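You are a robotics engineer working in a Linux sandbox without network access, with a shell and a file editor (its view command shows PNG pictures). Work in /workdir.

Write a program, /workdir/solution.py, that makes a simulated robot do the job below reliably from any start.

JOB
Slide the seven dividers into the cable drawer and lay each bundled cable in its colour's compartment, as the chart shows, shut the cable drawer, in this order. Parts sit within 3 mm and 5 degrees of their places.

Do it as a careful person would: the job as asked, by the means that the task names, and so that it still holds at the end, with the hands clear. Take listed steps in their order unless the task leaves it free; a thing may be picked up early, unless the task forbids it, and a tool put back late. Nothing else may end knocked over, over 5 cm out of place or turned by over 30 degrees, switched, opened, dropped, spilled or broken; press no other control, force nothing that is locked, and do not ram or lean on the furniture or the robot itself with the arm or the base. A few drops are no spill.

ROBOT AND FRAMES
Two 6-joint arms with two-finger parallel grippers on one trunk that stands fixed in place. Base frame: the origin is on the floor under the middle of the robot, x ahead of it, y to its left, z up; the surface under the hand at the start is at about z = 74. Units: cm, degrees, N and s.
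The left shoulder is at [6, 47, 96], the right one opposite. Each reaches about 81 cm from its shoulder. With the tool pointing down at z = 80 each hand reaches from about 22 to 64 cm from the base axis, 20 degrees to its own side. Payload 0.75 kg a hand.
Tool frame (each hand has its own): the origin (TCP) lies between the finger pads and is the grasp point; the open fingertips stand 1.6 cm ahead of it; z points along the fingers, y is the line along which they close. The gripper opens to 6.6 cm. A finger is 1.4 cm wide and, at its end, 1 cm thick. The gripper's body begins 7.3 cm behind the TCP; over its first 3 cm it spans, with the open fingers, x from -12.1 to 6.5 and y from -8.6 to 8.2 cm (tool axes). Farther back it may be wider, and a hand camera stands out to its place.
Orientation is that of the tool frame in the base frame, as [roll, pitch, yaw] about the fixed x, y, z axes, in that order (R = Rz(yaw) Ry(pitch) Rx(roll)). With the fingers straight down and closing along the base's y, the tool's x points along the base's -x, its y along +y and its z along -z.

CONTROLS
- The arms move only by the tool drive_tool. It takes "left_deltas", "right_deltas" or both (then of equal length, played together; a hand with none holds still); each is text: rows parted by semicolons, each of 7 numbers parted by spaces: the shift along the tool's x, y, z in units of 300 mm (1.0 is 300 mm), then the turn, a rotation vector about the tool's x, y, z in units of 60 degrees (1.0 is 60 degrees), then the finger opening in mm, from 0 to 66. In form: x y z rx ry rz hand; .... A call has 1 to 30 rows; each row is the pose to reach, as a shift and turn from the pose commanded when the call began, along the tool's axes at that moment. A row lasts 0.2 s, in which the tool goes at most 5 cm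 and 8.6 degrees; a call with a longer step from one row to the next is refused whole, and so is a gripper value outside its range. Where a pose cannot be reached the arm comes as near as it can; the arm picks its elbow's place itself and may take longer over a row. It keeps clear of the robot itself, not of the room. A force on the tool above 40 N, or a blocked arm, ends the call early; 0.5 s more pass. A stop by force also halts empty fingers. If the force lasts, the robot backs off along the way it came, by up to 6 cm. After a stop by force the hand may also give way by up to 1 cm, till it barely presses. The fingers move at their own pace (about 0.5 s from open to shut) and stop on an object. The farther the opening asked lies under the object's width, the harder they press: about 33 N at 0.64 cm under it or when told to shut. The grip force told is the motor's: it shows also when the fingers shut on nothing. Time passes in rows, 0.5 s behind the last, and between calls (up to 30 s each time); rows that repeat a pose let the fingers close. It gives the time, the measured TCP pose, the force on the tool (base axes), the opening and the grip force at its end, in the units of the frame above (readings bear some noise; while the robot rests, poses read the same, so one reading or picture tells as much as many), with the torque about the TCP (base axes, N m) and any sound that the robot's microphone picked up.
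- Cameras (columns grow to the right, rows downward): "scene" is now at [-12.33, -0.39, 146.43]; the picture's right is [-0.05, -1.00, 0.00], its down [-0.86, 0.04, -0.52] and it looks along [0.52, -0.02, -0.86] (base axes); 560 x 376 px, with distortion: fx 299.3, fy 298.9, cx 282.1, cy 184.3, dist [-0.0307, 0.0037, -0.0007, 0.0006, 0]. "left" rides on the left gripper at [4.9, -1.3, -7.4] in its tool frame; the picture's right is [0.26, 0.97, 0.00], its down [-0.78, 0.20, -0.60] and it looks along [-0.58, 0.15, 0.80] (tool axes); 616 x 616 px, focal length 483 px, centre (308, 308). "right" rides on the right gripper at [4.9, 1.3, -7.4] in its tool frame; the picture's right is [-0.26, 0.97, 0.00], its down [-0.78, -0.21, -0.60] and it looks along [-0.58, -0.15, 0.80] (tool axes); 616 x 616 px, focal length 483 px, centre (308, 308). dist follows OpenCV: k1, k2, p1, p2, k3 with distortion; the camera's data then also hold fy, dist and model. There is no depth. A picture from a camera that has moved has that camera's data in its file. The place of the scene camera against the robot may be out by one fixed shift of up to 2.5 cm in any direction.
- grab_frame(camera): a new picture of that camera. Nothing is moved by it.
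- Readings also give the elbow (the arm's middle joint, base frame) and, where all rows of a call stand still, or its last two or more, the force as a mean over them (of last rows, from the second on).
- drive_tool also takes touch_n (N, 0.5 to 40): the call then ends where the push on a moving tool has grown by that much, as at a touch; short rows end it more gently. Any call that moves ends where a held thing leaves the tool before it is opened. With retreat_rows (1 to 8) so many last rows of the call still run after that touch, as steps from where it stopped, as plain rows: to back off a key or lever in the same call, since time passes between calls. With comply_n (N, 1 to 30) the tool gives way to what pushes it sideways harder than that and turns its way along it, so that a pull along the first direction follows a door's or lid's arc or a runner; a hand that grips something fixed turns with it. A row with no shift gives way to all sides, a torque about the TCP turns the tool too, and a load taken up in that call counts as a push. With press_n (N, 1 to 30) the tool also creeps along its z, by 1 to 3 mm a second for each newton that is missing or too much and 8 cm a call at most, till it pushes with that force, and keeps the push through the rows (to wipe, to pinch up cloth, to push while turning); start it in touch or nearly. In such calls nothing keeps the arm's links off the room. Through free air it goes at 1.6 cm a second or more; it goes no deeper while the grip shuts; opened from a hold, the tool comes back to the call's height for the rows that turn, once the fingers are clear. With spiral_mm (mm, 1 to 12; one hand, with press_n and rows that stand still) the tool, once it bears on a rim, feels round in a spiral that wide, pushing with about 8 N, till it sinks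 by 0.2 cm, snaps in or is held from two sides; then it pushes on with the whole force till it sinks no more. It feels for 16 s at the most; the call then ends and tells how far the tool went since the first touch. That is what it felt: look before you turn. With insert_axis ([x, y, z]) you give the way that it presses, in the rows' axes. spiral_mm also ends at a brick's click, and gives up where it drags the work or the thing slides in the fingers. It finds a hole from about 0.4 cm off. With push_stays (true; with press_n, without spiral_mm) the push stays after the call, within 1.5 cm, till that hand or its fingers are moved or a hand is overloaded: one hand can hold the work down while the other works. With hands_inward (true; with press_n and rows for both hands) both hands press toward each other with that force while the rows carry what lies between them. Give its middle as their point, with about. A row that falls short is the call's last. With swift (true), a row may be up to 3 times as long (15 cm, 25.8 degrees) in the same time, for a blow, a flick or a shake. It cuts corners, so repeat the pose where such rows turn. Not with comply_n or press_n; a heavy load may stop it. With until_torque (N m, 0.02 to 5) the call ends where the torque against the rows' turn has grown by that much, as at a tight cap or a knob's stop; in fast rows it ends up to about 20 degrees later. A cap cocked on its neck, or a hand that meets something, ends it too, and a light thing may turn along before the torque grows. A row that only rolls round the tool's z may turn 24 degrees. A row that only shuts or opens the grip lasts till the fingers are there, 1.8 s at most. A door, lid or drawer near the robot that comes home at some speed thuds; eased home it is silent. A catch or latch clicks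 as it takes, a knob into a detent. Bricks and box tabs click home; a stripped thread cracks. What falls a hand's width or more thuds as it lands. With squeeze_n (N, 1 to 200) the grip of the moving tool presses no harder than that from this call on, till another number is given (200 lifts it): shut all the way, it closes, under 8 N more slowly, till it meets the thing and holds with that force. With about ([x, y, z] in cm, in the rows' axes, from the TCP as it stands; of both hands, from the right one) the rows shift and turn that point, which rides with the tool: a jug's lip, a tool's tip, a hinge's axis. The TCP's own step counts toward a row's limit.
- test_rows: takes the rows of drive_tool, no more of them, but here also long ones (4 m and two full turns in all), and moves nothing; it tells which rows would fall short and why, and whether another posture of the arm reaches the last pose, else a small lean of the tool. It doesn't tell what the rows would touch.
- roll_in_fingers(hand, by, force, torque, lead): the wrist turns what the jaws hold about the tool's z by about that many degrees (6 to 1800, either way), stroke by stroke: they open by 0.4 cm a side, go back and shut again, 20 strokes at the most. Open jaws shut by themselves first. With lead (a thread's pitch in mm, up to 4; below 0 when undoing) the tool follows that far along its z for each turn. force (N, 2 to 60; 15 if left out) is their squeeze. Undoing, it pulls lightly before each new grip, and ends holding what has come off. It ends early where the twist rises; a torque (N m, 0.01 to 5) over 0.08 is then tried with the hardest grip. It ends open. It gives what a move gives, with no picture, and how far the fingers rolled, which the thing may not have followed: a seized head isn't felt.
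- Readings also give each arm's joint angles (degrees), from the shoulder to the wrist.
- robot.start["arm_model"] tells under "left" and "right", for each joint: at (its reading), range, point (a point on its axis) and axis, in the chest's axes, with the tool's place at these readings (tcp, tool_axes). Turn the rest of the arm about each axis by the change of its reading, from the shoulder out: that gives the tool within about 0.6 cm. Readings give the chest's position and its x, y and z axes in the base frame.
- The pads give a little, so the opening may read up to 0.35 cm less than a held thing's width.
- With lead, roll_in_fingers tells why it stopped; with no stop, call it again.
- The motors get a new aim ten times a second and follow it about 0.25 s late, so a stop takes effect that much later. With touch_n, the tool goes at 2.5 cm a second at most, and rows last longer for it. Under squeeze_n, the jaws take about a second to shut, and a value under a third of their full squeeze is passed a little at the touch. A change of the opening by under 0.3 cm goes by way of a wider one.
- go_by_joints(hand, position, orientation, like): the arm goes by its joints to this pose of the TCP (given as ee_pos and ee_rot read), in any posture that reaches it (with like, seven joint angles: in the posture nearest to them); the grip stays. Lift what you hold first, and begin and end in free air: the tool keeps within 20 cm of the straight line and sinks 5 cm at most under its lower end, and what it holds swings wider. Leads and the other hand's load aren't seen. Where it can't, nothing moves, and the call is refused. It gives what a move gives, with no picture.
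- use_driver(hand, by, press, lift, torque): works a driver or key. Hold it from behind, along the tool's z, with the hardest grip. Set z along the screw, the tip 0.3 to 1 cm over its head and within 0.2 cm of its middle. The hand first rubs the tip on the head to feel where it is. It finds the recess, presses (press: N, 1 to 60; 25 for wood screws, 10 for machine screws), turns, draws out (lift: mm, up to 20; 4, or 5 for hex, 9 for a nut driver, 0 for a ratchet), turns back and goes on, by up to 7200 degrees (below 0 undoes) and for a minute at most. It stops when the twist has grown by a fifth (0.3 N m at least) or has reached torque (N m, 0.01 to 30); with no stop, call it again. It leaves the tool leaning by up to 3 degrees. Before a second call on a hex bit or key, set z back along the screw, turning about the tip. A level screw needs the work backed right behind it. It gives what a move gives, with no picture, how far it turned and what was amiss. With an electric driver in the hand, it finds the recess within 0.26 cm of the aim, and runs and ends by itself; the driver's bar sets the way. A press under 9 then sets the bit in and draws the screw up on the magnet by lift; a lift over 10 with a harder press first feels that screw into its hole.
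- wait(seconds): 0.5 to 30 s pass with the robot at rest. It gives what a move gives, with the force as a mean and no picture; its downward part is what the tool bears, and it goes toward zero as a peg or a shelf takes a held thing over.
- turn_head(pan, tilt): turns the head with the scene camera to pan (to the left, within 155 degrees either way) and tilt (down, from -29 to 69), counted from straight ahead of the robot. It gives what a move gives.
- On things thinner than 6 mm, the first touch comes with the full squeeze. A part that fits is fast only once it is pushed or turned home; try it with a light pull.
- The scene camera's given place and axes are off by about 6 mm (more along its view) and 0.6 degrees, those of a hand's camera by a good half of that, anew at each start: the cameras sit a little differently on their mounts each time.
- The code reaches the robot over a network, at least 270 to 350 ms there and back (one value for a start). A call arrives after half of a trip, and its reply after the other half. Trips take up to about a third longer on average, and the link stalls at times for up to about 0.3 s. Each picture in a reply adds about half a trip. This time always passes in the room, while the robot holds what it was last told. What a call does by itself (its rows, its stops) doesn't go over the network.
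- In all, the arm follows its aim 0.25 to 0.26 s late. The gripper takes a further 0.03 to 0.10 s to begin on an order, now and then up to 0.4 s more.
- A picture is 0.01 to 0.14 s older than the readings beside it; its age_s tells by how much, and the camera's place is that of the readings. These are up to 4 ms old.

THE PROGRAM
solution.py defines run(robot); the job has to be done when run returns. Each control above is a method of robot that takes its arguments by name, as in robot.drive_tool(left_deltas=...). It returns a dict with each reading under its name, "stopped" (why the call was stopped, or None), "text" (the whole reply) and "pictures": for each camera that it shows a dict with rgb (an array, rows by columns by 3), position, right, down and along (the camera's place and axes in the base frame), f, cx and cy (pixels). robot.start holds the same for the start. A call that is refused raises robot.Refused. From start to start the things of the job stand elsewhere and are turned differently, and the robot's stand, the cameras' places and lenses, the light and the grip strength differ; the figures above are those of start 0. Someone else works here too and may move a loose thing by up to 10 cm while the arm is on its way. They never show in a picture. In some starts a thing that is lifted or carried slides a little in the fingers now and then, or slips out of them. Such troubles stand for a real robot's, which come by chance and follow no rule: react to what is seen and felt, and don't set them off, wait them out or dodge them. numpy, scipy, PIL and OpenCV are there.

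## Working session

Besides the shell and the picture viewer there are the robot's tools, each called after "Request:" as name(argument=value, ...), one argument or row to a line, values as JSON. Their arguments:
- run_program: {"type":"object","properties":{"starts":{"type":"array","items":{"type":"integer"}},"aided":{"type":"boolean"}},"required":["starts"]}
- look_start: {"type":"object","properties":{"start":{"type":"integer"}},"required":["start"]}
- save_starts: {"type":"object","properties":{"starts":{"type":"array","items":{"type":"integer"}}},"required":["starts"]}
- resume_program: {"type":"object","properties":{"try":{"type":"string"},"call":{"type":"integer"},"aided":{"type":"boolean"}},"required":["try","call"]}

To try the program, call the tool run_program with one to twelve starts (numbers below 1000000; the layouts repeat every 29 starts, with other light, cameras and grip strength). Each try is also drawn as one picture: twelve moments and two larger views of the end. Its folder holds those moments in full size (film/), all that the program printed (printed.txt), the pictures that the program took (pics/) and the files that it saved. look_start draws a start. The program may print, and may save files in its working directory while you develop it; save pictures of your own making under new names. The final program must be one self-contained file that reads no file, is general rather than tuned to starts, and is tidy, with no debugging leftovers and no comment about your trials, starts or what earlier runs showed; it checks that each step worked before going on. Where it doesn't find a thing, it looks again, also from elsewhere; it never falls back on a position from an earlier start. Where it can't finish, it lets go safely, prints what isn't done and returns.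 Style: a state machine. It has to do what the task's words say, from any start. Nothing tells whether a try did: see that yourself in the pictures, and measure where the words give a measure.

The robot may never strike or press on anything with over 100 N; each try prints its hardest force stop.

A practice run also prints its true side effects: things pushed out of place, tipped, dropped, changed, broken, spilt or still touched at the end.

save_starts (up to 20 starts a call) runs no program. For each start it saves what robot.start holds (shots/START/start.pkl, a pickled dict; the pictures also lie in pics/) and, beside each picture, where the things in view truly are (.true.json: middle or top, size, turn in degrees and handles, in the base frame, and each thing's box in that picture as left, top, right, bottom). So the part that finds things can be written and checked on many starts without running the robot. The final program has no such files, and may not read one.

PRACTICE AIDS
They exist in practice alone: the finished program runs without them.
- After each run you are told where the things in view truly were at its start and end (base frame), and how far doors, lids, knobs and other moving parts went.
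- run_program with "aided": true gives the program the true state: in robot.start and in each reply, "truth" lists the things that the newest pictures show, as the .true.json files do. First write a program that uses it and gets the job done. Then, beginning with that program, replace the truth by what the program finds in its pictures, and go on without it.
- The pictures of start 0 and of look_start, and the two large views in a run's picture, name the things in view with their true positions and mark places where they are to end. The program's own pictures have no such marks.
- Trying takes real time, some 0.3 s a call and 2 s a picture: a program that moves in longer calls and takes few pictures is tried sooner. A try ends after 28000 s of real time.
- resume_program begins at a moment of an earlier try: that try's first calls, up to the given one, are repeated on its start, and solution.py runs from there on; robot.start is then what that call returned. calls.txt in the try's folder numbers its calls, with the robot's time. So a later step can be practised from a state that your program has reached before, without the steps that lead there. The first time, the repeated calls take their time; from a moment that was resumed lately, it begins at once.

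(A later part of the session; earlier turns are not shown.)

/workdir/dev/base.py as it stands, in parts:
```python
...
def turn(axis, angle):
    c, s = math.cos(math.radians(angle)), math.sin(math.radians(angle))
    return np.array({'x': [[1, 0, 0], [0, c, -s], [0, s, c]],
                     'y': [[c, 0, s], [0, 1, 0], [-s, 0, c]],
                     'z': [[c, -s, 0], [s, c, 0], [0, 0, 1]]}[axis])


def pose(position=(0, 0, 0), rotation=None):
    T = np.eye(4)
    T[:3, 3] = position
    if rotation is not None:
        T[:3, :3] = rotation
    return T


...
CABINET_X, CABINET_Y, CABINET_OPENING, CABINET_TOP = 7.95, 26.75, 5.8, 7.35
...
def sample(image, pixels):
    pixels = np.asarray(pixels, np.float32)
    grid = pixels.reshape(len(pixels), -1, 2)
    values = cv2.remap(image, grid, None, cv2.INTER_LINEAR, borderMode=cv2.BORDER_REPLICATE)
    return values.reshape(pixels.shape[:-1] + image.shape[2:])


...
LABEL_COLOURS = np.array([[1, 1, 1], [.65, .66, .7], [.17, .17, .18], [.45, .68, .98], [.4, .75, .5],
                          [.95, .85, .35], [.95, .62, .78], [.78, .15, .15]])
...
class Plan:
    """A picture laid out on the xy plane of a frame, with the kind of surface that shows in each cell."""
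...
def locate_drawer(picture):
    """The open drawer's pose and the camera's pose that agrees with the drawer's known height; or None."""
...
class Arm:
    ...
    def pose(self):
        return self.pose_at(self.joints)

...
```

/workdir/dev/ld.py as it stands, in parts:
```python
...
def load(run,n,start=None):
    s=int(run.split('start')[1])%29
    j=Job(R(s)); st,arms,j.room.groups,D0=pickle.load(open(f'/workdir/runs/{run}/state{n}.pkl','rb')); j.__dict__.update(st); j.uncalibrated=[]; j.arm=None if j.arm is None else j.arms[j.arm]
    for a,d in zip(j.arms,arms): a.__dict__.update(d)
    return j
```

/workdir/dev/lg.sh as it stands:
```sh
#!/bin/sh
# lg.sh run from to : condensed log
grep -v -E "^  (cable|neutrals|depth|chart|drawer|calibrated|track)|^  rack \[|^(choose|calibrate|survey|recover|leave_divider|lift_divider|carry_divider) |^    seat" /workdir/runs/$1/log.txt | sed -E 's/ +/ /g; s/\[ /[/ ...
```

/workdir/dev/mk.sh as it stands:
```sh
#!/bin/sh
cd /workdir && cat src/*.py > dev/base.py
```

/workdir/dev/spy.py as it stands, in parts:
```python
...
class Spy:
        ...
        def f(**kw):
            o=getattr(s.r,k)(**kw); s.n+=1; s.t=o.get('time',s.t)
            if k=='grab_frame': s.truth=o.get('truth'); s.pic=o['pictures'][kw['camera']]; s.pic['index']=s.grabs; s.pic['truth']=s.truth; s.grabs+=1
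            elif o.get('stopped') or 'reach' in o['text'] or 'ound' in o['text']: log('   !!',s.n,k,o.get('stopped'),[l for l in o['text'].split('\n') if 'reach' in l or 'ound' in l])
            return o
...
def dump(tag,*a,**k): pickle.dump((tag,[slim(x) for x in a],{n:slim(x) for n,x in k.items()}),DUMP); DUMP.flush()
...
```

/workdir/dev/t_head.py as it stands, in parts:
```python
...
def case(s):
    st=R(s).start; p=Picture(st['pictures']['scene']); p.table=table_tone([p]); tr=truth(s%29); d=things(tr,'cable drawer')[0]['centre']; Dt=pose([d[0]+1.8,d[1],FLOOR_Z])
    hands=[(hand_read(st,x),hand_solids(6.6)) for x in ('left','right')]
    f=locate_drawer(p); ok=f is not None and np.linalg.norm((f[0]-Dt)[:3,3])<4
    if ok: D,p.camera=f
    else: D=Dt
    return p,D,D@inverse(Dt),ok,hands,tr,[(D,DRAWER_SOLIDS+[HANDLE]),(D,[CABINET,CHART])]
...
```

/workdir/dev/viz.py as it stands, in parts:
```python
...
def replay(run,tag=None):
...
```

```bash
cd /workdir && cat dev/viz.py dev/t_head.py dev/fake.py dev/ld.py; cat src/h_dividers.py
```

```text
from base import *
def draw(p,T,edges,solids=(),o=None,col=(0,255,0),gain=None):
    if o is None:
        o=p.rgb*(gain or min(2.5,200/np.percentile(p.rgb,90))); o[~p.free]=o[~p.free]*.8+[0,0,50]; o=np.clip(o,0,255).astype(np.uint8)
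    P,_=edge_points(edges,.25); c=apply(T,P); P=P[(c[:,2]>2)&unhidden(inverse(T)[:3,3],P,[(np.eye(4),solids)])]; uv=p.pixels(apply(T,P)); uv=uv[p.shows(uv,1)]
    for u,v in uv.round().astype(int): o[v,u]=col
    return o
def sheet(ims,cols,out='dev/v.png',scale=1):
    ims=list(ims)
    while len(ims)%cols: ims.append(ims[0]*0)
    m=np.vstack([np.hstack(ims[i:i+cols]) for i in range(0,len(ims),cols)])
    if scale!=1: m=cv2.resize(m,None,fx=scale,fy=scale,interpolation=cv2.INTER_AREA if scale<1 else cv2.INTER_NEAREST)
    cv2.imwrite(out,m[...,::-1])
def hand_read(last,side): return pose(last[side+'_ee_pos'],Rotation.from_euler('xyz',last[side+'_ee_rot'],degrees=True).as_matrix())@pose([0,0,1.6])
def q_read(last,side): return np.array(last[side+'_joint angles'])[[0,1,3,4,5,6]]*JOINT_SIGNS[side]
np.set_printoptions(precision=2,suppress=True,linewidth=170)
import pickle, glob, json, base
from PIL import Image
def load_pic(png):
    d=json.load(open(png[:-4]+'.json')); d['rgb']=np.array(Image.open(png).convert('RGB')); return Picture(d)
def replay(run,tag=None):
    files=sorted((f for f in glob.glob(f'/workdir/runs/{run}/pics/*.png') if '/000_' not in f),key=lambda f:int(f.split('/')[-1].split('_')[0])); f=open(f'/workdir/runs/{run}/dump.pkl','rb')
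    def fat(x):
        if isinstance(x,tuple) and len(x)==2 and isinstance(x[0],str):
            if x[0]=='PICS': return [fat(p) for p in x[1]]
            if x[0]=='GRID': return getattr(base,x[1]) if x[1] else None
            if x[0]=='PIC':
                d=dict(x[1]); p=load_pic(files[d['index']]); sh=d.pop('shape'); d['free']=np.unpackbits(d['free'])[:sh[0]*sh[1]].reshape(sh).astype(bool); p.__dict__.update(d); p.file=files[d['index']]; return p
        return x
    while True:
        try: t,a,k=pickle.load(f)
        except EOFError: return
        if tag is None or t==tag: yield t,[fat(x) for x in a],{n:fat(x) for n,x in k.items()}
PAL=dict(table=(200,190,160),lining=(200,100,30),wood=(140,110,60),case=(70,20,10),neutral=(255,255,255),blue=(0,80,255),green=(0,200,0),yellow=(255,255,0),pink=(255,120,220),red=(255,0,0))
def kinds(plan):
    o=np.array([PAL[k] for k in TONES],np.uint8)[plan.kinds]; o[~plan.known]=0; return o.transpose(1,0,2)[::-1,::-1].copy()
import sys; sys.path.insert(0,'/workdir/dev')
from fake import *
L=[]
base.log=lambda *a:L.append(a)
def case(s):
    st=R(s).start; p=Picture(st['pictures']['scene']); p.table=table_tone([p]); tr=truth(s%29); d=things(tr,'cable drawer')[0]['centre']; Dt=pose([d[0]+1.8,d[1],FLOOR_Z])
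    hands=[(hand_read(st,x),hand_solids(6.6)) for x in ('left','right')]
    f=locate_drawer(p); ok=f is not None and np.linalg.norm((f[0]-Dt)[:3,3])<4
    if ok: D,p.camera=f
    else: D=Dt
    return p,D,D@inverse(Dt),ok,hands,tr,[(D,DRAWER_SOLIDS+[HANDLE]),(D,[CABINET,CHART])]
if __name__=='__main__':
  for s in range(1000+int(sys.argv[1]),int(sys.argv[2]),2):
    L.clear(); p,D,S,ok,hands,tr,furn=case(s); o=[] if ok else ['nodrawer']
    rack=locate_rack(p,range(7),furn); r=things(tr,'divider'); Rt=S@pose(np.mean([x['centre'] for x in r],0),turn('z',r[0]['yaw']+90))
    rs=[a[3] for a in L if a[0]=='  rack'][0]
    if rack is None or np.linalg.norm((rack-Rt)[:2,3])>(1.5 if ok else 4) or rs<0.6: o.append(f'rack {rs:.2f} {None if rack is None else to_vector(inverse(Rt)@rack)[[0,1,5]]}')
    plan=Plan(p,pose([46,0,CABLE_Z]),27,68,0.3,furn+hands); plan.keep_to_table(); found=find_cables(plan,list(COLOURS))
    for c,t in zip(COLOURS,things(tr,'bundled cable')):
        q=apply(S,t['centre']); i=np.unravel_index(np.linalg.norm(apply(plan.frame,plan.cells)[...,:2]-q[:2],axis=2).argmin(),plan.known.shape)
        vis=plan.known[max(i[0]-10,0):i[0]+11,max(i[1]-10,0):i[1]+11].mean()
        sc=[a[4] for a in L if a[0]=='  cable' and c in found and np.allclose(a[2],found[c][:2,3])]
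        e=np.linalg.norm(found[c][:2,3]-q[:2]) if c in found else np.inf
        if e>(1.8 if ok else 4) or sc[0]<0.55: o.append(f'{c} e{e:.1f} s{sc[0] if sc else 0:.2f} v{vis:.1f}')
    n=[a for a in L if a[0]=='  neutrals']
    print(s,*o,'|',np.sort(n[0][1]) if n else None,flush=True)
from viz import *
from lay import truth,things
import pickle
base.log=lambda *a:0
base.dump=lambda *a,**k:0
class R:
    def __init__(s,n): s.start=pickle.load(open(f'/workdir/shots/{n}/start.pkl','rb'))
def world(s,dividers=True):
    t=truth(s); d=things(t,'cable drawer')[0]['centre']; D=pose([d[0]+1.8,d[1],FLOOR_Z]); r=things(t,'divider')
    room=Room(); room.put('table',np.eye(4),[TABLE]); room.put('stand',np.eye(4),STAND); room.put('drawer',D,drawer_shape()[1]+[HANDLE,CABINET,CHART])
    RK=pose(np.mean([x['centre'] for x in r],0),turn('z',r[0]['yaw']+90)); room.put('rack',RK,[RACK_BLOCK])
    if dividers: room.put('dividers',D,divider_solids(range(7)))
    C=[pose([*c['centre'][:2],CABLE_Z],turn('z',c['yaw'])) for c in things(t,'bundled cable')]
    for i,c in enumerate(C): room.put(i,c,[CABLE_BOX])
    rb=R(s); return room,D,RK,C,[Arm(rb,x,room) for x in ('left','right')]
def fake_job(s):
    room,D,RK,C,arms=world(s); j=Job(R(s)); j.open_drawer=D; j.order=COLOURS; j.rack=RK if abs(heading(RK[:3,0]))<90 else RK@END_FOR_END; j.cables=dict(zip(COLOURS,C)); j.uncalibrated=[]
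    j.table=np.float32([[D[0,3]-33,-100],[D[0,3]-33,100],[90,100],[90,-100]]); j.refresh_room(); return j
from fake import *
def load(run,n,start=None):
    s=int(run.split('start')[1])%29
    j=Job(R(s)); st,arms,j.room.groups,D0=pickle.load(open(f'/workdir/runs/{run}/state{n}.pkl','rb')); j.__dict__.update(st); j.uncalibrated=[]; j.arm=None if j.arm is None else j.arms[j.arm]
    for a,d in zip(j.arms,arms): a.__dict__.update(d)
    return j
# ------------------------------------------------------------------ handling dividers

def face_grip(from_end, lean, depth):
    """A hand's pose on a divider's faces: over its top edge, leaning back over its near end."""
    return pose([from_end - DIVIDER[0] / 2, 0, DIVIDER[2] / 2 - depth], attitude(0, lean))


def cross_grips(divider):
    """Poses of the hand astride a divider that lies or leans, with the fingertips just above its lower edge."""
    along = divider[:3, 0]
    aside = np.cross([0, 0, 1], along) / np.hypot(*along[:2])
    level_frame = pose(rotation=divider[:3, :3].T @ np.c_[along, aside, np.cross(along, aside)])
    height = 0.5 - abs(level_frame[2, 2]) * DIVIDER[2] / 2
    places = itertools.product((8, 0, 20, 32), (-3, -1.5, -5.3, 0)) if abs(level_frame[2, 2]) < 0.8 else ()
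    return [level_frame @ pose([x, 0, height], attitude(0, lean)) for lean, x in places]


FITTING_GRIPS = (face_grip(5.0, 40, 1.2), face_grip(4.7, 45, 0.85), face_grip(5.6, 36, 1.2))
REACHING_GRIPS = (face_grip(3.8, 49, 0.85), face_grip(3.0, 54, 0.85))
PLAIN_GRIPS = [face_grip(3.5, lean, depth) for depth in (1.2, 0.7) for lean in (28, 18, 38, 8)]
DIVIDER_FEET = np.array([[-1, 0, -1], [1, 0, -1]]) * DIVIDER / 2
STAND_OFF = pose([0, 0, -2.3])
STRAIGHT_UP = np.array([[0, 0, 1.4], [0, 0, 5]])
END_FOR_END = pose(rotation=turn('z', 180))
FLIPS = [np.eye(4)] + [pose(rotation=turn(axis, 180)) for axis in 'zxy']

WIDE_SEARCH = pose_grid(span(1.2, 0.3), span(1.2, 0.3), span(1.2, 0.3), [0], span(3, 3), span(3, 3))
CLOSE_SEARCH = pose_grid([0], span(0.7, 0.05), span(0.2, 0.2), span(2, 2), [0], span(2, 1))
HELD_SEARCH = pose_grid(span(0.5, 0.1), [0], span(0.5, 0.1), span(1.5, 0.75), span(6, 1.5), [0])
ROLLED_SEARCH = pose_grid(span(0.8, 0.4), [0], span(1.2, 0.2), span(32, 4), span(9, 3), [0])
SLIPPED_SEARCH = pose_grid(span(1.6, 0.2), [0], span(1.6, 0.2), span(1.5, 1.5), span(26, 2), [0])


def width_in(grip):
    """How wide a divider is between the fingers of this grip."""
    return np.abs(grip[:3, 1]) @ DIVIDER


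def opening_for(grip):
    return width_in(grip) + 1.4


def in_groove(groove, x=0.0, z=0.0):
    """A divider's pose in the drawer's frame, with its far end a trifle low."""
    return pose([x, groove_y(groove), z + DIVIDER[2] / 2], turn('y', 0.6))


def deepest(groove, held):
    """How near to the floor a divider that is held so gets before the hand meets the drawer's front."""
    front = Room()
    front.put('front', np.eye(4), [FRONT_PANEL, HANDLE])
    hand = apply(inverse(held), hand_points(DIVIDER[1]))
    return next((z for z in np.arange(0, 1.6, 0.1) if front.clearance(apply(in_groove(groove, 0, z), hand)) > -0.2), 1.6)


def fitting_posture(arm, drawer, groove, held, elbow):
    """The posture above a groove from which the arm, its elbow bent this much, can lower a divider into it; or None."""
    places = ((-1.2, 7.2), (0.2, 6.1), (0, deepest(groove, held)))
    goals = [drawer @ in_groove(groove, x, z) @ inverse(held) for x, z in places]
    return arm.posture_for(goals, -0.3, elbow, gap=DIVIDER[1], load=NOTHING, ignore=('dividers',))


def suits_fitting(held):
    """Whether a divider that is held so leaves the camera a good view of its groove."""
    hand = inverse(held)
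    return any(abs(hand[0, 3] - grip[0, 3]) < 1.0 and abs(hand[2, 3] - 0.95) < 0.75 and
               np.linalg.norm(to_vector(held @ grip)[3:]) < 8 for grip in FITTING_GRIPS + REACHING_GRIPS)


def crowded(arm, divider, grip, ignore=()):
    """Whether something else stands between the open fingers of this grip."""
    jaw = np.linspace([0, -0.5, 0], [0, 0.5, 0], 20) * opening_for(grip) - [0, 0, 1]
    return arm.room.clearance(apply(divider @ grip, jaw), ('stray', 'given', *COLOURS, *ignore)) < 0


def taking_posture(arm, divider, grip, way=(), ignore=()):
    """The posture from which the arm can look at a divider, take it with this grip and go this way with it; or None."""
    goals = [divider @ grip @ STAND_OFF, divider @ grip, *(shifted(divider @ grip, shift) for shift in way)]
    if crowded(arm, divider, grip, ['rack']):
        return None
    return arm.posture_for(goals, 0.2, gap=opening_for(grip), load=NOTHING, ignore=ignore)


def side_view(arm, divider):
    """A posture from which the hand's camera sees a divider's face: its left one, or the upper one if it is tilted."""
    side = -1 if divider[2, 1] < -0.2 else 1
    return arm.viewpoint(apply(divider, [-1, 0, 0]), [divider[:3, :3] @ attitude(-11 * arm.sign - side * swing, lean)
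                                                       for lean in (30, 20, 10) for swing in (35, 25, 50, 65)])


def sight_divider(arm, guess, search, spread):
    divider, fit = fit_divider(arm.look(), guess, search, spread)
    log('  take', arm.robot.n, to_vector(inverse(guess) @ divider), fit.count, round(fit.share, 2), 'true', true_offset(arm, divider))  #dbg
    if fit.count < 100 or fit.share < 0.5:
        raise Setback('no divider is where it was expected')
    return divider


def pinch(arm, divider, grip):
    """Line up on a divider by sight and close on its faces.  Returns its pose in the hand."""
    arm.settle(divider @ grip @ STAND_OFF, 0.45, 2)
    divider = sight_divider(arm, divider, CLOSE_SEARCH, [0.05, 1, 0.1, 1, 0.2, 1.5])
    arm.move(divider @ grip @ STAND_OFF, divider @ grip, step=0.6)
    arm.settle(divider @ grip, 0.2, 2)
    log('   hand', to_vector(inverse(divider @ grip) @ arm.pose))  #dbg
    arm.grip(SHUT)
    return from_vector(to_vector(inverse(arm.pose) @ divider @ grip) * [1, 0, 1, 0, 1, 0]) @ inverse(grip)


def straddle(arm, divider, grip):
    """Feel for what a divider lies on and close on its edges, which may tip it up.  Returns its pose in the hand."""
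    arm.move(divider @ grip, step=0.6, touching=True)
    arm.move(shifted(divider @ grip, [0, 0, -1.1]), step=0.2, touching=True)
    log('   hand', to_vector(inverse(divider @ grip) @ arm.pose), arm.force)  #dbg
    arm.move(arm.pose, touching=True)
    arm.grip(SHUT)
    held = pose(to_vector(inverse(arm.pose) @ divider @ grip)[:3] * [1, 0, 1]) @ inverse(grip)
    if arm.gap < width_in(grip) - 0.6:
        slope = np.degrees(np.arccos([abs(grip[2, 1]), max(arm.gap - 0.3, 0) / DIVIDER[2]]))
        rise = np.diff(np.sin(np.radians(slope)))[0] * DIVIDER[2] / 2
        tipping = np.sign(divider[2, 1] * divider[2, 2]) * (slope[1] - slope[0])
        held = pose(rise * arm.pose[2, :3]) @ held @ pose(rotation=turn('x', -tipping))
    return held


def keep_higher(arm, held):
    """Slide up along two dividers that stand face to face in the fingers, and close on the one that stands higher."""
    divider = arm.pose @ held
    arm.grip(arm.gap + 0.6)
    arm.move(shifted(arm.pose, [0, 0, RACK_Z + DIVIDER[2] / 2 + 0.3 - arm.pose[2, 3]]), step=0.3, touching=True)
    arm.grip(SHUT)
    return inverse(arm.pose) @ divider


def take_divider(arm, divider, grip, q):
    """From this posture, take hold of a divider whose place is known fairly well."""
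    arm.travel(q, opening_for(grip))
    by_edges = width_in(grip) > 1
    held = (straddle if by_edges else pinch)(arm, divider, grip)
    log('   gap', arm.gap, width_in(grip), crowded(arm, divider, grip))  #dbg
    if by_edges and 0.5 < arm.gap < 1:
        held = keep_higher(arm, held)
        log('   higher', arm.gap)  #dbg
    if not (0.1 < arm.gap < 0.5 or (by_edges and 1.5 < arm.gap < DIVIDER[2] + 0.4 and not crowded(arm, divider, grip))):
        raise Setback('the fingers missed the divider')
    arm.hold(held, DIVIDER_BOX)


def see_held_divider(arm, picture, hiding=()):
    """Note where the divider now sits in the hand, as the picture shows it.  Returns whether it shows."""
    hand = inverse(arm.held)
    picture.mask_fingers(arm.mount, arm.gap, (-arm.sign,) if arm.gap < 1 else (-1, 1))
    for T, solids in hiding:
        picture.mask(T, solids)
    searches = [(HELD_SEARCH, hand, 1.5, 0.6), (SLIPPED_SEARCH, hand, 1.5, 0.72)]
    if arm.gap > 1:
        searches.insert(0, (ROLLED_SEARCH, pose([hand[0, 3], 0, 0], turn('x', heading(hand[1:3, 1]))), 6, 0.6))
    for search, about, roll, least in searches:
        divider, fit = fit_divider(picture, arm.pose @ arm.held, search, [1, 0.05, 1, roll, 3, 0.4], about)
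        log('     held', to_vector(inverse(arm.pose) @ divider @ hand), fit.count, round(fit.share, 2))  #dbg
        if fit.count > 60 and fit.share > least:
            arm.hold(inverse(arm.pose) @ divider, DIVIDER_BOX)
            return True
    return False


def handovers(giver, taker, grip, x):
    """Ways to pass the divider on, easiest first: (giver's pose, the divider's pose as the taker faces it)."""
    options = []
    for giving in (flip @ inverse(giver.held) for flip in FLIPS):
        between = Room()
        between.put('hand', giving, hand_solids(giver.gap + 1.5))
        room = between.clearance(apply(grip, hand_points(opening_for(grip))))
        for ahead, z, swing, roll, pitch in itertools.product((0, 4), (86, 90, 94), *[(0, 30, 60, 90)] * 2, (0, 20, -20)):
            place = pose([x + ahead, 0, z], turn('z', -taker.sign * swing) @ turn('y', pitch) @ turn('x', -taker.sign * roll))
            if room > 0.5:
                cost = giver.strain(place @ giving) + taker.strain(place @ grip) + (z + ahead / 2) / 8 + 1 / room
                options.append((cost, place @ giving, place))
    return [option[1:] for option in sorted(options, key=lambda option: option[0]) if option[0] < np.inf]


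class Insertion:
    """Steers a held divider into its groove by sight: over the front panel, into line, and down."""

    def __init__(self, arm, drawer, groove, filled):
        self.arm, self.drawer, self.groove, self.filled = arm, drawer, groove, filled
        self.sidesteps, self.aside = itertools.cycle((0.12, -0.12, 0.0)), 0.0
        self.clear, self.pull = 0.15, 0.25

    def goal(self, x, z, y=0.0):
        return self.drawer @ shifted(in_groove(self.groove, x, z), [0, self.aside + y, 0]) @ inverse(self.arm.held)

    def sight(self, drawer_too):
        """Look afresh.  Returns the divider's near and far foot, measured from the middle of the groove."""
        arm, picture = self.arm, self.arm.look()
        drawer = track_drawer(picture, self.drawer, self.filled) if drawer_too else None
        self.drawer = self.drawer if drawer is None else drawer
        if not see_held_divider(arm, picture, [(self.drawer, [FRONT_PANEL])]):
            raise Setback('the divider cannot be made out in the fingers')
        feet = apply(inverse(self.drawer) @ arm.pose @ arm.held, DIVIDER_FEET) - [0, groove_y(self.groove), 0]
        log('    sight', arm.robot.n, feet[0], feet[1], drawer_too and drawer is not None, 'true', true_divider(arm, self.groove), 'F', arm.force)  #dbg
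        return feet

    def run(self):
        state = self.above_panel
        for _ in range(30):
            state = state(self.sight(state in (self.above_panel, self.behind_panel)))
            if state is None:
                return
        raise Setback('the divider does not enter its groove')

    def correct(self, feet, top, bottom):
        """The joints overshoot when they reverse, so a correction goes on downward if there is room."""
        height = feet[:, 2].mean() - 0.15
        height = min(height, top) if height > bottom else top + 0.4 * (height < bottom - 0.3)
        self.arm.move(self.goal(self.clear, height), step=0.5, touching=feet[:, 2].min() < WALL_TOP + 0.1)

    def above_panel(self, feet):
        ahead = feet[0, 0] + DIVIDER[0] / 2 - self.clear
        if -0.15 < ahead < 0.4 and np.abs(feet[:, 1]).max() < 0.4 and feet[0, 2] < 7.2:
            self.correct(feet, 4.9, 4.3)
            return self.behind_panel
        self.correct(feet, 6.5, 5.75)
        return self.above_panel

    def behind_panel(self, feet):
        """Once in line, go down with the near end drawn against the panel, which drags it towards the shoulder."""
        if feet[0, 2] > PANEL_TOP - 0.1 and feet[0, 2] > feet[1, 2] + 0.45:
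            self.clear = min(self.clear + 0.15, 0.5)
            self.correct(feet, 6.5, 5.75)
            return self.above_panel
        if np.abs(feet[:, 1] - self.aside).max() < 0.16 and feet[:, 2].max() < PANEL_TOP - 0.15:
            self.arm.move(*(self.goal(-self.pull, z, -0.05 * self.arm.sign) for z in (4.2, 2.4)), step=0.25, touching=True)
            return self.entering
        self.correct(feet, 4.9, 4.3)
        return self.behind_panel

    def entering(self, feet):
        """Go a little deeper if it is not plain whether the higher end is in."""
        if not 3.25 <= feet[:, 2].max() < 3.55:
            return self.entered(feet)
        self.arm.move(self.goal(-self.pull, 1.7), step=0.25, touching=True)
        return self.entered

    def entered(self, feet):
        """Go on down if both ends are in; else back off, to try again away from where the higher end is caught."""
        if feet[:, 2].max() < 3.25:
            self.arm.move(self.goal(-0.2, deepest(self.groove, self.arm.held) - 0.15, -self.aside), step=0.4, touching=True)
            return None
        caught = feet[feet[:, 2].argmax()]
        self.aside = np.clip(self.aside - 0.7 * caught[1], -0.25, 0.25) if abs(caught[1]) > 0.15 else next(self.sidesteps)
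        self.pull = min(self.pull + 0.12 * (caught[0] > HALF_INSIDE), 0.6)
        self.arm.rise(5.0 - feet[:, 2].mean())
        return self.behind_panel


def seat_of(picture, drawer, groove, filled):
    """How high the near and the far foot of the divider in this groove stand; None if none shows there."""
    seat = pose([0, groove_y(groove), DIVIDER[2] / 2])
    hiding = [(drawer, DRAWER_SOLIDS + divider_solids(set(filled) - {groove}))]
    search = pose_grid([0], span(0.1, 0.1), np.arange(-0.2, 2.5, 0.1), [0], span(4, 0.8), [0])
    divider, fit = fit_divider(picture, drawer @ seat, search, [0.1, 0.05, 2, 0.5, 4, 0.2], hiding=hiding)
    feet = apply(inverse(drawer) @ divider, DIVIDER_FEET)
    log('    seat', groove, feet[0], feet[1], fit.count, round(fit.share, 2))  #dbg
    return feet[:, 2] if fit.count > 80 and fit.share > 0.5 else None
```

```bash
cd /workdir && cat src/d_vision.py | sed -n 1,70p; grep -n "LABEL_COLOURS" -r src; sed -n 1,60p src/f_z_colour.py; cat src/e_drawer.py
```

```text
# ------------------------------------------------------------------ pictures and model fitting

USUAL_TABLE = np.array([5.1, 0.05, -0.18])


class Picture:
    """A picture without distortion.

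    `camera` is its pose, `table` the tone that the table has in it; `free` is False where fingers hide the view."""

    def __init__(self, data):
        rgb = np.ascontiguousarray(data['rgb'])
        self.f, self.centre = float(data['f']), np.float32([data['cx'], data['cy']]) - 0.5
        if 'dist' in data:
            K = np.array([[self.f, 0, self.centre[0]], [0, data['fy'], self.centre[1]], [0, 0, 1]])
            square = np.array([[self.f, 0, self.centre[0]], [0, self.f, self.centre[1]], [0, 0, 1]])
            rgb = cv2.undistort(rgb, K, np.array(data['dist'], float), None, square)
        self.rgb = cv2.GaussianBlur(rgb.astype(np.float32), (0, 0), 0.6)
        axes = np.array([data['right'], data['down'], data['along']]).T
        self.camera = pose(data['position'], Rotation.from_matrix(axes).as_matrix())
        self.free, self.table = np.ones(rgb.shape[:2], bool), USUAL_TABLE

    def pixels(self, points):
        """Where points given in the camera's frame fall."""
        return self.centre + self.f * points[..., :2] / np.maximum(points[..., 2:], 0.1)

    def project(self, points):
        return self.pixels(apply(inverse(self.camera), points))

    def shows(self, pixels, margin=4):
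        (rows, columns), u, v = self.free.shape, pixels[..., 0], pixels[..., 1]
        inside = (u > margin) & (u < columns - 1 - margin) & (v > margin) & (v < rows - 1 - margin)
        return inside & self.free[(v * inside).astype(int), (u * inside).astype(int)]

    def on_level(self, pixels, z):
        """The points at height z that these pixels look at."""
        rays = np.concatenate([(pixels - self.centre) / self.f, np.ones_like(pixels[..., :1])], -1)
        rays = rays @ self.camera[:3, :3].T
        return self.camera[:3, 3] + rays * (z - self.camera[2, 3]) / np.minimum(rays[..., 2:], -0.02)

    def outline_of(self, points, margin=0):
        """The pixels that a convex thing covers, given points on its edges."""
        covered, seen = np.zeros(self.free.shape, np.uint8), apply(inverse(self.camera), points)
        if (seen[:, 2] > 1).any():
            cv2.fillConvexPoly(covered, cv2.convexHull(self.pixels(seen[seen[:, 2] > 1]).round().astype(np.int32)), 1)
        return cv2.dilate(covered, np.ones((2 * margin + 1,) * 2, np.uint8)) > 0

    def mask(self, T, solids, margin=5):
        for solid in solids:
            self.free &= ~self.outline_of(apply(T, box_points(solid, 1.0)), margin)

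    def mask_fingers(self, mount, gap, sides=(-1, 1)):
        hand = self.camera @ inverse(mount)
        self.free = ~np.any([self.outline_of(apply(hand, finger_points(FINGER, side, gap)), 5) for side in sides], axis=0)


def sample(image, pixels):
    pixels = np.asarray(pixels, np.float32)
    grid = pixels.reshape(len(pixels), -1, 2)
    values = cv2.remap(image, grid, None, cv2.INTER_LINEAR, borderMode=cv2.BORDER_REPLICATE)
    return values.reshape(pixels.shape[:-1] + image.shape[2:])


def edge_points(edges, spacing):
    """Points spread along the edges, and the edges' directions there."""
    lengths = np.linalg.norm(edges[:, 1] - edges[:, 0], axis=1)
    counts = np.maximum(3, lengths / spacing).astype(int)
    which = np.repeat(np.arange(len(edges)), counts)
    part = np.concatenate([np.arange(1, n + 1) / (n + 1) for n in counts])[:, None]
    start, along = edges[which, 0], edges[which, 1] - edges[which, 0]
src/f_zz_scene.py:49:    misfits = np.linalg.norm(sample(plan.rgb, bands).mean(1)[:, None] / paper - LABEL_COLOURS, axis=2)
src/e_drawer.py:3:LABEL_COLOURS = np.array([[1, 1, 1], [.65, .66, .7], [.17, .17, .18], [.45, .68, .98], [.4, .75, .5],
src/e_drawer.py:26:        misfit = np.linalg.norm(LABEL_COLOURS - inside / (rim + 1), axis=1)
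# ------------------------------------------------------------------ seeing things by their colour

# Log brightness, red over green and blue over green, each against the table top.
TONES = {'table': [(0, 0, 0), (-0.6, 0, 0)], 'lining': [(-0.7, 0.49, -0.49)], 'wood': [(-0.4, 0.15, -0.23)],
         'case': [(-1.7, 0.55, -0.25), (-1.4, 0.3, -0.05), (-1.6, 1.0, -0.3)],
         'neutral': [(0.2, -0.05, 0.09), (-0.6, -0.06, 0.14), (-1.15, -0.01, 0.03), (-1.6, 0.08, 0.04)],
         'blue': [(-0.4, -0.33, 0.36)], 'green': [(-0.45, -0.4, -0.19)], 'yellow': [(-0.3, 0.07, -0.6)],
         'pink': [(-0.2, 0.32, 0.24)], 'red': [(-0.5, 0.6, 0.02), (-1.0, 1.0, 0.02)]}
NEUTRAL = list(TONES).index('neutral')
NEUTRALS = {'white': (0.16, 0.18), 'grey': (-0.22, 0.235), 'black': (-1.12, 0.11)}
CABLE = np.array([10.2, 3.0, 2.3])
CABLE_OUTLINE = [box(-5.0, 5.0, -0.8, 0.8, -0.3, 0.3)] + [box(s * 1.5, s * 4.2, -1.3, 1.3, -0.5, 0.5) for s in (-1, 1)]


def tones_of(rgb):
    shades = np.log(rgb + 6)
    return np.stack([shades.mean(-1), shades[..., 0] - shades[..., 1], shades[..., 2] - shades[..., 1]], -1)


def alike(tones, tone, tolerance):
    return (np.abs(tones - tone) < [1, tolerance, tolerance]).all(-1)


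def prevailing(tones, tone, tolerances):
    """The tone near the given one that many of these share."""
    for tolerance in tolerances:
        near = tones[alike(tones, tone, tolerance)]
        tone = np.median(near, axis=0) if len(near) > 0.2 * len(tones) > 10 else tone
    return tone


def table_tone(pictures):
    """The tone that the front of the table has in these pictures of one camera."""
    cells = np.stack(np.meshgrid(35 + span(7, 0.5), span(45, 0.5), [TABLE_Z]), -1).reshape(-1, 3)
    tones = [tones_of(sample(p.rgb, p.project(cells)))[p.shows(p.project(cells))] for p in pictures]
    return prevailing(np.concatenate(tones), USUAL_TABLE, (0.4, 0.2, 0.1, 0.06))


def table_tones(tones, known, usual, spread):
    """The bare table's tone in each cell.  Its hue changes from place to place with the light."""
    def blurred(values):
        return cv2.blur(cv2.blur(values.astype(np.float32), (int(2 * spread),) * 2), (int(2 * spread),) * 2)

    local = table = prevailing(tones[known], usual, (0.11, 0.06))
    for tolerance in (0.09, 0.06, 0.05):
        cells = (known & alike(tones, local, tolerance))[..., None].repeat(3, -1)
        local = table + blurred(cells * (tones - table)) / (blurred(cells) + 0.02) * [0, 1, 1]
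    return local


def kinds_of(tones):
    """For each of these tones, given against the table's, the index of the nearest kind of surface."""
    return np.argmin([np.square((tones[..., None, :] - known) * [0.15, 1, 1]).sum(-1).min(-1) for known in TONES.values()], axis=0)


class Plan:
    """A picture laid out on the xy plane of a frame, with the kind of surface that shows in each cell."""

    def __init__(self, picture, frame, half_x, half_y, step, hiding=()):
        self.frame, self.step, self.eye = frame, step, apply(inverse(frame), picture.camera[:3, 3])
# ------------------------------------------------------------------ seeing the drawer

LABEL_COLOURS = np.array([[1, 1, 1], [.65, .66, .7], [.17, .17, .18], [.45, .68, .98], [.4, .75, .5],
                          [.95, .85, .35], [.95, .62, .78], [.78, .15, .15]])


def find_labels(picture):
    """The white-rimmed labels that show whole: (corners, colour's name)."""
    pale = (picture.rgb[..., 2] > 0.55 * picture.rgb[..., 0] + 2) & (picture.rgb.max(2) > 60)
    outlines, _ = cv2.findContours(pale.astype(np.uint8), cv2.RETR_LIST, cv2.CHAIN_APPROX_NONE)
    labels = []
    for outline in outlines:
        area = -cv2.contourArea(outline, True)
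        if not 200 < area < 14000:
            continue
        hull = cv2.convexHull(outline)
        quad = cv2.approxPolyDP(hull, 0.035 * cv2.arcLength(hull, True), True)
        if len(quad) != 4 or abs(cv2.contourArea(quad) / area - 1) > 0.15:
            continue
        quad = quad[:, 0].astype(float)
        middle = quad.mean(0)
        if quad.min() < 2 or quad.max() > len(picture.rgb) - 3:
            continue
        inside = np.median(sample(picture.rgb, middle + 0.4 * (quad - middle)), axis=0)
        rim = np.median(sample(picture.rgb, middle + 0.9 * ((quad + np.roll(quad, 1, 0)) / 2 - middle)), axis=0)
        misfit = np.linalg.norm(LABEL_COLOURS - inside / (rim + 1), axis=1)
        if misfit.min() < 0.3:
            labels.append((quad, COLOURS[misfit.argmin()]))
    return labels


def pose_from_labels(picture, guess, order):
    """The drawer's pose in the camera's frame from its labels' corners, starting from a rough guess."""
    matches = []
    for quad, colour in find_labels(picture):
        corners = label_corners(order.index(colour))
        expected = picture.pixels(apply(guess, corners))
        quad = min((np.roll(q, k, 0) for q in (quad, quad[::-1]) for k in range(4)),
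                   key=lambda q: np.abs(q - q.mean(0) - expected + expected.mean(0)).sum())
        size = np.linalg.norm(np.ptp(expected, axis=0))
        if np.abs(quad - quad.mean(0) - expected + expected.mean(0)).max() < 0.2 * size:
            matches.append((corners, quad, (quad - expected).mean(0), size))
    groups = [[m for m in matches if np.linalg.norm(m[2] - seed[2]) < 0.6 * seed[3]] for seed in matches]
    group = max(groups, key=len, default=[])
    if not group:
        return None
    points, pixels = (np.repeat(np.concatenate([m[k] for m in group]), 2, axis=0) for k in (0, 1))
    normals, T = np.tile(np.eye(2), (len(points) // 2, 1)), guess
    for noise in (40, 6, 2):
        T = adjust(picture, T, points, pixels, normals, guess, np.diag([0.01] * 3 + [0.1] * 3), noise)[0]
    return T


def fit_drawer(picture, guess, order):
    """Fit of the open drawer in a hand's picture, from a rough guess; or None."""
    edges, hiding, spread = DRAWER_EDGES, [(np.eye(4), DRAWER_SOLIDS + [CABINET_ROOF])], [5, 5, 5, 4, 4, 4]
    start = pose_from_labels(picture, guess, order)
    if start is None:
        return None
    labels = Fit(picture, start, LABEL_RIMS, hiding, spread, (6, 3, 2), guess)
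    row = pose([LABEL_X, 0, LABEL_Z])
    tilts = [labels.T @ row @ pose(rotation=turn('y', tilt)) @ inverse(row) for tilt in (0, -2, 2, -4, 4)]
    fit = max((Fit(picture, T, edges, hiding, spread, (5, 3, 2), guess) for T in tilts), key=lambda f: f.count)
    return fit if labels.share > 0.55 and labels.count >= 30 and fit.share > 0.45 else None


def track_drawer(picture, drawer, filled, slide=0.4):
    """The drawer's pose, if the picture shows it close to this one or slid by up to so much; else None."""
    edges, eye = np.concatenate([DRAWER_EDGES, GROOVE_RIMS]), apply(inverse(drawer), picture.camera[:3, 3])
    for y in map(groove_y, filled):
        far_side = y + np.sign(y - eye[1]) * (DIVIDER[1] / 2 - 0.02)
        edges = np.concatenate([edges, [[[x, far_side, DIVIDER[2] - 0.03] for x in (-BLOCK_X, BLOCK_X)]]])
    guess = inverse(picture.camera) @ drawer
    poses = guess @ pose_grid(span(slide, 0.1), span(0.3, 0.1), span(0.2, 0.2), [0], [0], [0])
    seeds, hiding = [guess, *poses[np.argsort(-outline_scores(picture, poses, edges))[:4]]], DRAWER_SOLIDS + divider_solids(filled)
    fit = max((Fit(picture, seed, edges, [(np.eye(4), hiding), (inverse(seed) @ guess, [CABINET_ROOF])],
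                   [slide, 0.1, 0.1, 0.15, 0.15, 0.15], (6, 3, 2), guess) for seed in seeds), key=lambda f: f.count)
    log('  track', to_vector(inverse(guess) @ fit.T), fit.count, round(fit.share, 2))  #dbg
    off = apply(inverse(guess) @ fit.T, eye * [0, 1, 0]) - eye * [0, 1, 0]
    return picture.camera @ fit.T if fit.count > 50 and fit.share > 0.62 and (np.abs(off) < [slide + 0.2, 0.6, 0.6]).all() else None
```

```bash
cd /workdir && sh dev/lg.sh 039_start1031 1 400 190 | grep -n -E "SETBACK|stray|put_|slid|!!|^(reopen|give_up|find_stray|take_stray|hand_over)" | head -80; ls runs/039_start1031
```

```text
50: !! 91 drive_tool stopped in row 21 (right hand): the held thing left the tool
51:SETBACK carry_divider the right hand lost what it held 91
54:find_stray 98 206.0
57:take_stray 104 223.8
58: stray grip right [-3. 0.4 0.02 -8.39 126.08 -119.92] 4.015013595192282 [0. 0. 1.4 0. 0. 1.4 -1. 0. 4.6]
62:hand_over 111 240.7
72:SETBACK fit_divider the drawer is not fully open 128
74:reopen 133 293.3
75:SETBACK reopen the drawer is out of reach 133
77:reopen 137 303.7
78:SETBACK reopen the drawer is out of reach 137
80:reopen 141 312.9
81:SETBACK reopen the drawer is out of reach 141
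83:reopen 145 322.5
84:SETBACK reopen the drawer is out of reach 145
86:reopen 149 332.6
87:SETBACK reopen the drawer is out of reach 149
89:reopen 153 342.4
90:SETBACK reopen the drawer is out of reach 153
92:reopen 157 352.4
93:SETBACK reopen the drawer is out of reach 157
95:reopen 161 362.2
96:SETBACK reopen the drawer is out of reach 161
98:reopen 165 372.1
99:SETBACK reopen the drawer is out of reach 165
101:reopen 169 381.6
102:SETBACK reopen the drawer is out of reach 169
104:reopen 173 391.4
105:SETBACK reopen the drawer is out of reach 173
107:reopen 177 400.5
108:SETBACK reopen the drawer is out of reach 177
110:reopen 181 409.2
111:SETBACK reopen the drawer is out of reach 181
113:reopen 185 418.2
114:SETBACK reopen the drawer is out of reach 185
116:reopen 189 427.4
117:SETBACK reopen the drawer is out of reach 189
119:reopen 193 437.7
120:SETBACK reopen the drawer is out of reach 193
121:give_up 195 446.4
122: !! 196 drive_tool stopped in row 23 (left hand): the held thing left the tool
123:SETBACK give_up the left hand lost what it held 196
124:give_up 200 459.7
calls.txt
dump.pkl
film
film.png
log.txt
pics
printed.txt
solution.py
state128.pkl
state133.pkl
state137.pkl
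state141.pkl
state145.pkl
state149.pkl
state153.pkl
state157.pkl
state161.pkl
state165.pkl
state169.pkl
state173.pkl
state177.pkl
state181.pkl
state185.pkl
state189.pkl
state193.pkl
state196.pkl
state91.pkl
```

```bash
cd /workdir && sh dev/mk.sh; cat > dev/t_ch.py <<'E'
import sys; sys.path.insert(0,'/workdir/dev')
from t_head import *
def bands_of(picture,drawer):
    plan = Plan(picture, drawer @ pose([CABINET_X + 8, 0, 21], turn('y', -70) @ turn('z', -90)), 26, 14, 0.2)
    paper = np.percentile(plan.rgb.reshape(-1, 3), 85, axis=0)
    drawn = (plan.rgb[..., 0] / paper[0] > 1.12 * plan.rgb[..., 1] / paper[1]) & plan.known
    boxes = cv2.connectedComponentsWithStats(drawn.astype(np.uint8))[2][1:]
    if not len(boxes): return None
    left, top, width, height, _ = boxes[boxes[:, -1].argmax()]
    bands = [[(left + width * (0.5 + 0.1185 * (k - 3.5)), top + height / 2 + rise) for rise in (-2, 0, 2)] for k in range(8)]
    return sample(plan.rgb, bands).mean(1), paper, (width,height), plan.rgb
out=[]
k=int(sys.argv[1])
for s in range(1000+k,1100,2):
    p,D,S,ok,hands,tr,furn=case(s)
    out.append((s,ok,bands_of(p,D)))
import os
for r in sorted(os.listdir('runs'))[k::2]:
    if r.startswith('039'):
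        for t,a,kw in list(replay(r,'scene'))[:4]:
            p=a[0]; f=locate_drawer(p)
            if f: p.camera=f[1]; out.append((r,True,bands_of(p,f[0])))
pickle.dump(out,open(f'/tmp/ch{k}.pkl','wb'))
E
(python3 dev/t_ch.py 0 & python3 dev/t_ch.py 1; wait) 2>&1 | tail; cat > dev/t_g.py <<'E'
import sys; sys.path.insert(0,'/workdir/dev')
from viz import *
o=sum((pickle.load(open(f'/tmp/ch{k}.pkl','rb')) for k in (0,1)),[])
def norm(c): c=c-c.mean(0); return c/c.std()
rows=[]
for s,ok,b in o:
    if b is None: print(s,'none'); continue
    c,paper,wh,_=b
    m=np.linalg.norm(c[:,None]/paper-LABEL_COLOURS,axis=2); i,j=linear_sum_assignment(m)
    n=np.linalg.norm(norm(c/paper)[:,None]-norm(LABEL_COLOURS),axis=2); i2,j2=linear_sum_assignment(n)
    alt=[]
    for k in range(8):
        nn=n.copy(); nn[k,j2[k]]=99; a,b_=linear_sum_assignment(nn); alt.append(nn[a,b_].sum()-n[i2,j2].sum())
    rows.append((n[i2,j2].mean(),s,ok,wh,round(m[i,j].mean(),2),(j==range(8)).all(),(j2==range(8)).all(),round(min(alt),2),paper.round()))
rows.sort(key=lambda r:-r[0])
for r in rows[:22]+rows[-3:]: print(*r)
print(len(rows),sum(r[6] for r in rows),sum(r[5] for r in rows))
E
python3 dev/t_g.py
```

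```text
1.334436571401394 1044 True (np.int32(19), np.int32(44)) 0.45 False False 0.05 [178. 142. 105.]
1.1801637191814902 1014 True (np.int32(199), np.int32(88)) 0.33 False False 0.05 [221. 207. 187.]
1.1768509055245366 1054 True (np.int32(195), np.int32(87)) 0.36 False False 0.1 [202. 194. 180.]
1.1423845088254503 1061 True (np.int32(202), np.int32(87)) 0.31 False False 0.04 [188. 196. 183.]
1.1329076957354525 1075 True (np.int32(202), np.int32(88)) 0.31 False False 0.06 [220. 217. 216.]
1.1301978178829386 1024 True (np.int32(200), np.int32(87)) 0.32 False False 0.05 [188. 182. 170.]
1.1228063640658554 1011 True (np.int32(109), np.int32(79)) 0.49 False False 0.02 [167. 143. 118.]
1.1224473477126042 1037 True (np.int32(121), np.int32(86)) 0.44 False False 0.13 [225. 209. 198.]
1.1100611019690292 1053 True (np.int32(199), np.int32(87)) 0.34 False False 0.05 [191. 184. 164.]
1.1073847541282504 1096 True (np.int32(148), np.int32(87)) 0.36 False False 0.04 [212. 178. 152.]
1.0903848940933283 1029 True (np.int32(200), np.int32(87)) 0.31 False False 0.11 [220. 206. 177.]
1.079886659270516 1084 True (np.int32(238), np.int32(92)) 0.38 False False 0.02 [241. 230. 206.]
1.0633073027934627 1030 True (np.int32(200), np.int32(63)) 0.48 False False 0.07 [189. 172. 152.]
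1.053812356507148 1080 True (np.int32(200), np.int32(87)) 0.3 False False 0.05 [228. 226. 211.]
1.0415654029651866 1094 True (np.int32(157), np.int32(86)) 0.39 False False 0.2 [167. 143. 123.]
1.0262191454268335 1063 True (np.int32(185), np.int32(87)) 0.33 False False 0.15 [198. 173. 156.]
1.0043024147758925 1046 True (np.int32(184), np.int32(87)) 0.33 False False 0.03 [219. 214. 209.]
1.0034910626338645 1006 True (np.int32(223), np.int32(86)) 0.31 False False 0.19 [224. 213. 194.]
0.9976091665285738 1070 True (np.int32(141), np.int32(85)) 0.32 False False 0.03 [201. 181. 165.]
0.9777601586477902 1090 True (np.int32(185), np.int32(87)) 0.31 False False 0.02 [212. 202. 183.]
0.9767026469278457 1039 True (np.int32(184), np.int32(87)) 0.3 False False 0.14 [202. 185. 163.]
0.966769953760189 1003 True (np.int32(147), np.int32(86)) 0.31 False False 0.18 [207. 199. 185.]
0.1480860833482523 1012 True (np.int32(199), np.int32(87)) 0.17 True True 1.6 [194. 192. 185.]
0.13229481483343813 1081 True (np.int32(202), np.int32(88)) 0.18 True True 1.74 [196. 187. 172.]
0.13044522498062677 039_start1088 True (np.int32(201), np.int32(88)) 0.15 True True 1.72 [147. 145. 130.]
113 55 55
```

```bash
cd /workdir && cat >> dev/t_g.py <<'E'
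print()
for r in rows:
    if str(r[1]).startswith('039') or (r[5] or r[6] or r[0]<0.8): print(round(r[0],2),r[1],[int(x) for x in r[3]],*r[4:])
E
python3 dev/t_g.py | sed -n '27,200p' | awk 'NR<32 || /039/'
```

```text
0.79 1036 [198, 87] 0.23 False False 0.4 [216. 211. 202.]
0.79 1087 [199, 87] 0.24 False False 0.49 [205. 201. 189.]
0.79 1056 [200, 87] 0.23 False False 0.3 [226. 223. 211.]
0.78 1073 [200, 85] 0.23 False False 0.15 [178. 192. 185.]
0.77 1040 [199, 88] 0.24 False False 0.38 [234. 229. 212.]
0.75 1058 [145, 80] 0.4 False False 0.28 [202. 178. 150.]
0.73 1032 [200, 88] 0.24 False False 0.47 [242. 235. 214.]
0.72 1025 [199, 87] 0.25 False False 0.47 [232. 224. 206.]
0.7 1071 [168, 78] 0.27 False False 0.43 [191. 150. 123.]
0.7 1002 [198, 89] 0.22 False False 0.27 [204. 196. 180.]
0.65 1067 [202, 87] 0.22 False False 0.14 [196. 195. 189.]
0.58 1042 [201, 89] 0.2 False False 0.33 [197. 193. 181.]
0.5 1017 [199, 87] 0.21 False False 0.27 [212. 208. 195.]
0.48 1015 [196, 86] 0.17 False False 0.19 [235. 211. 179.]
0.48 1099 [199, 87] 0.23 True True 0.14 [194. 191. 181.]
0.47 1009 [197, 88] 0.2 False False 0.25 [224. 218. 191.]
0.46 1074 [204, 86] 0.21 True True 0.33 [208. 210. 195.]
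0.45 1088 [201, 88] 0.21 True True 0.27 [143. 140. 126.]
0.45 039_start1035 [201, 87] 0.28 True True 1.03 [253. 251. 247.]
0.44 1057 [203, 88] 0.2 True True 0.28 [204. 201. 179.]
0.43 039_start1035 [201, 87] 0.28 True True 0.92 [253. 251. 248.]
0.42 1035 [201, 88] 0.3 True True 1.0 [252. 244. 239.]
0.42 1076 [207, 87] 0.23 False False 0.69 [214. 204. 185.]
0.41 039_start1035 [201, 87] 0.27 True True 1.04 [253. 251. 247.]
0.4 039_start1035 [201, 87] 0.27 True True 1.04 [253. 251. 247.]
0.39 1064 [204, 90] 0.17 True True 0.7 [231. 225. 222.]
0.33 1028 [204, 87] 0.16 True True 1.16 [194. 188. 172.]
0.3 1005 [200, 88] 0.2 True True 1.2 [184. 174. 161.]
0.28 1019 [201, 87] 0.17 True True 1.58 [205. 195. 180.]
0.28 1065 [204, 87] 0.18 True True 1.46 [195. 193. 180.]
0.26 039_start1031 [202, 87] 0.2 True True 1.5 [249. 247. 228.]
0.23 039_start1023 [202, 88] 0.19 True True 1.5 [250. 249. 242.]
0.23 039_start1084 [200, 89] 0.19 True True 1.59 [250. 242. 216.]
0.22 039_start1041 [202, 88] 0.19 True True 1.56 [250. 247. 229.]
0.21 039_start1094 [201, 87] 0.17 True True 1.67 [180. 158. 136.]
0.2 039_start1085 [201, 87] 0.14 True True 1.43 [175. 175. 161.]
0.2 039_start1000 [202, 88] 0.15 True True 1.53 [248. 216. 182.]
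0.17 039_start1090 [202, 87] 0.16 True True 1.69 [219. 212. 191.]
0.13 039_start1088 [201, 88] 0.15 True True 1.72 [147. 145. 130.]
```

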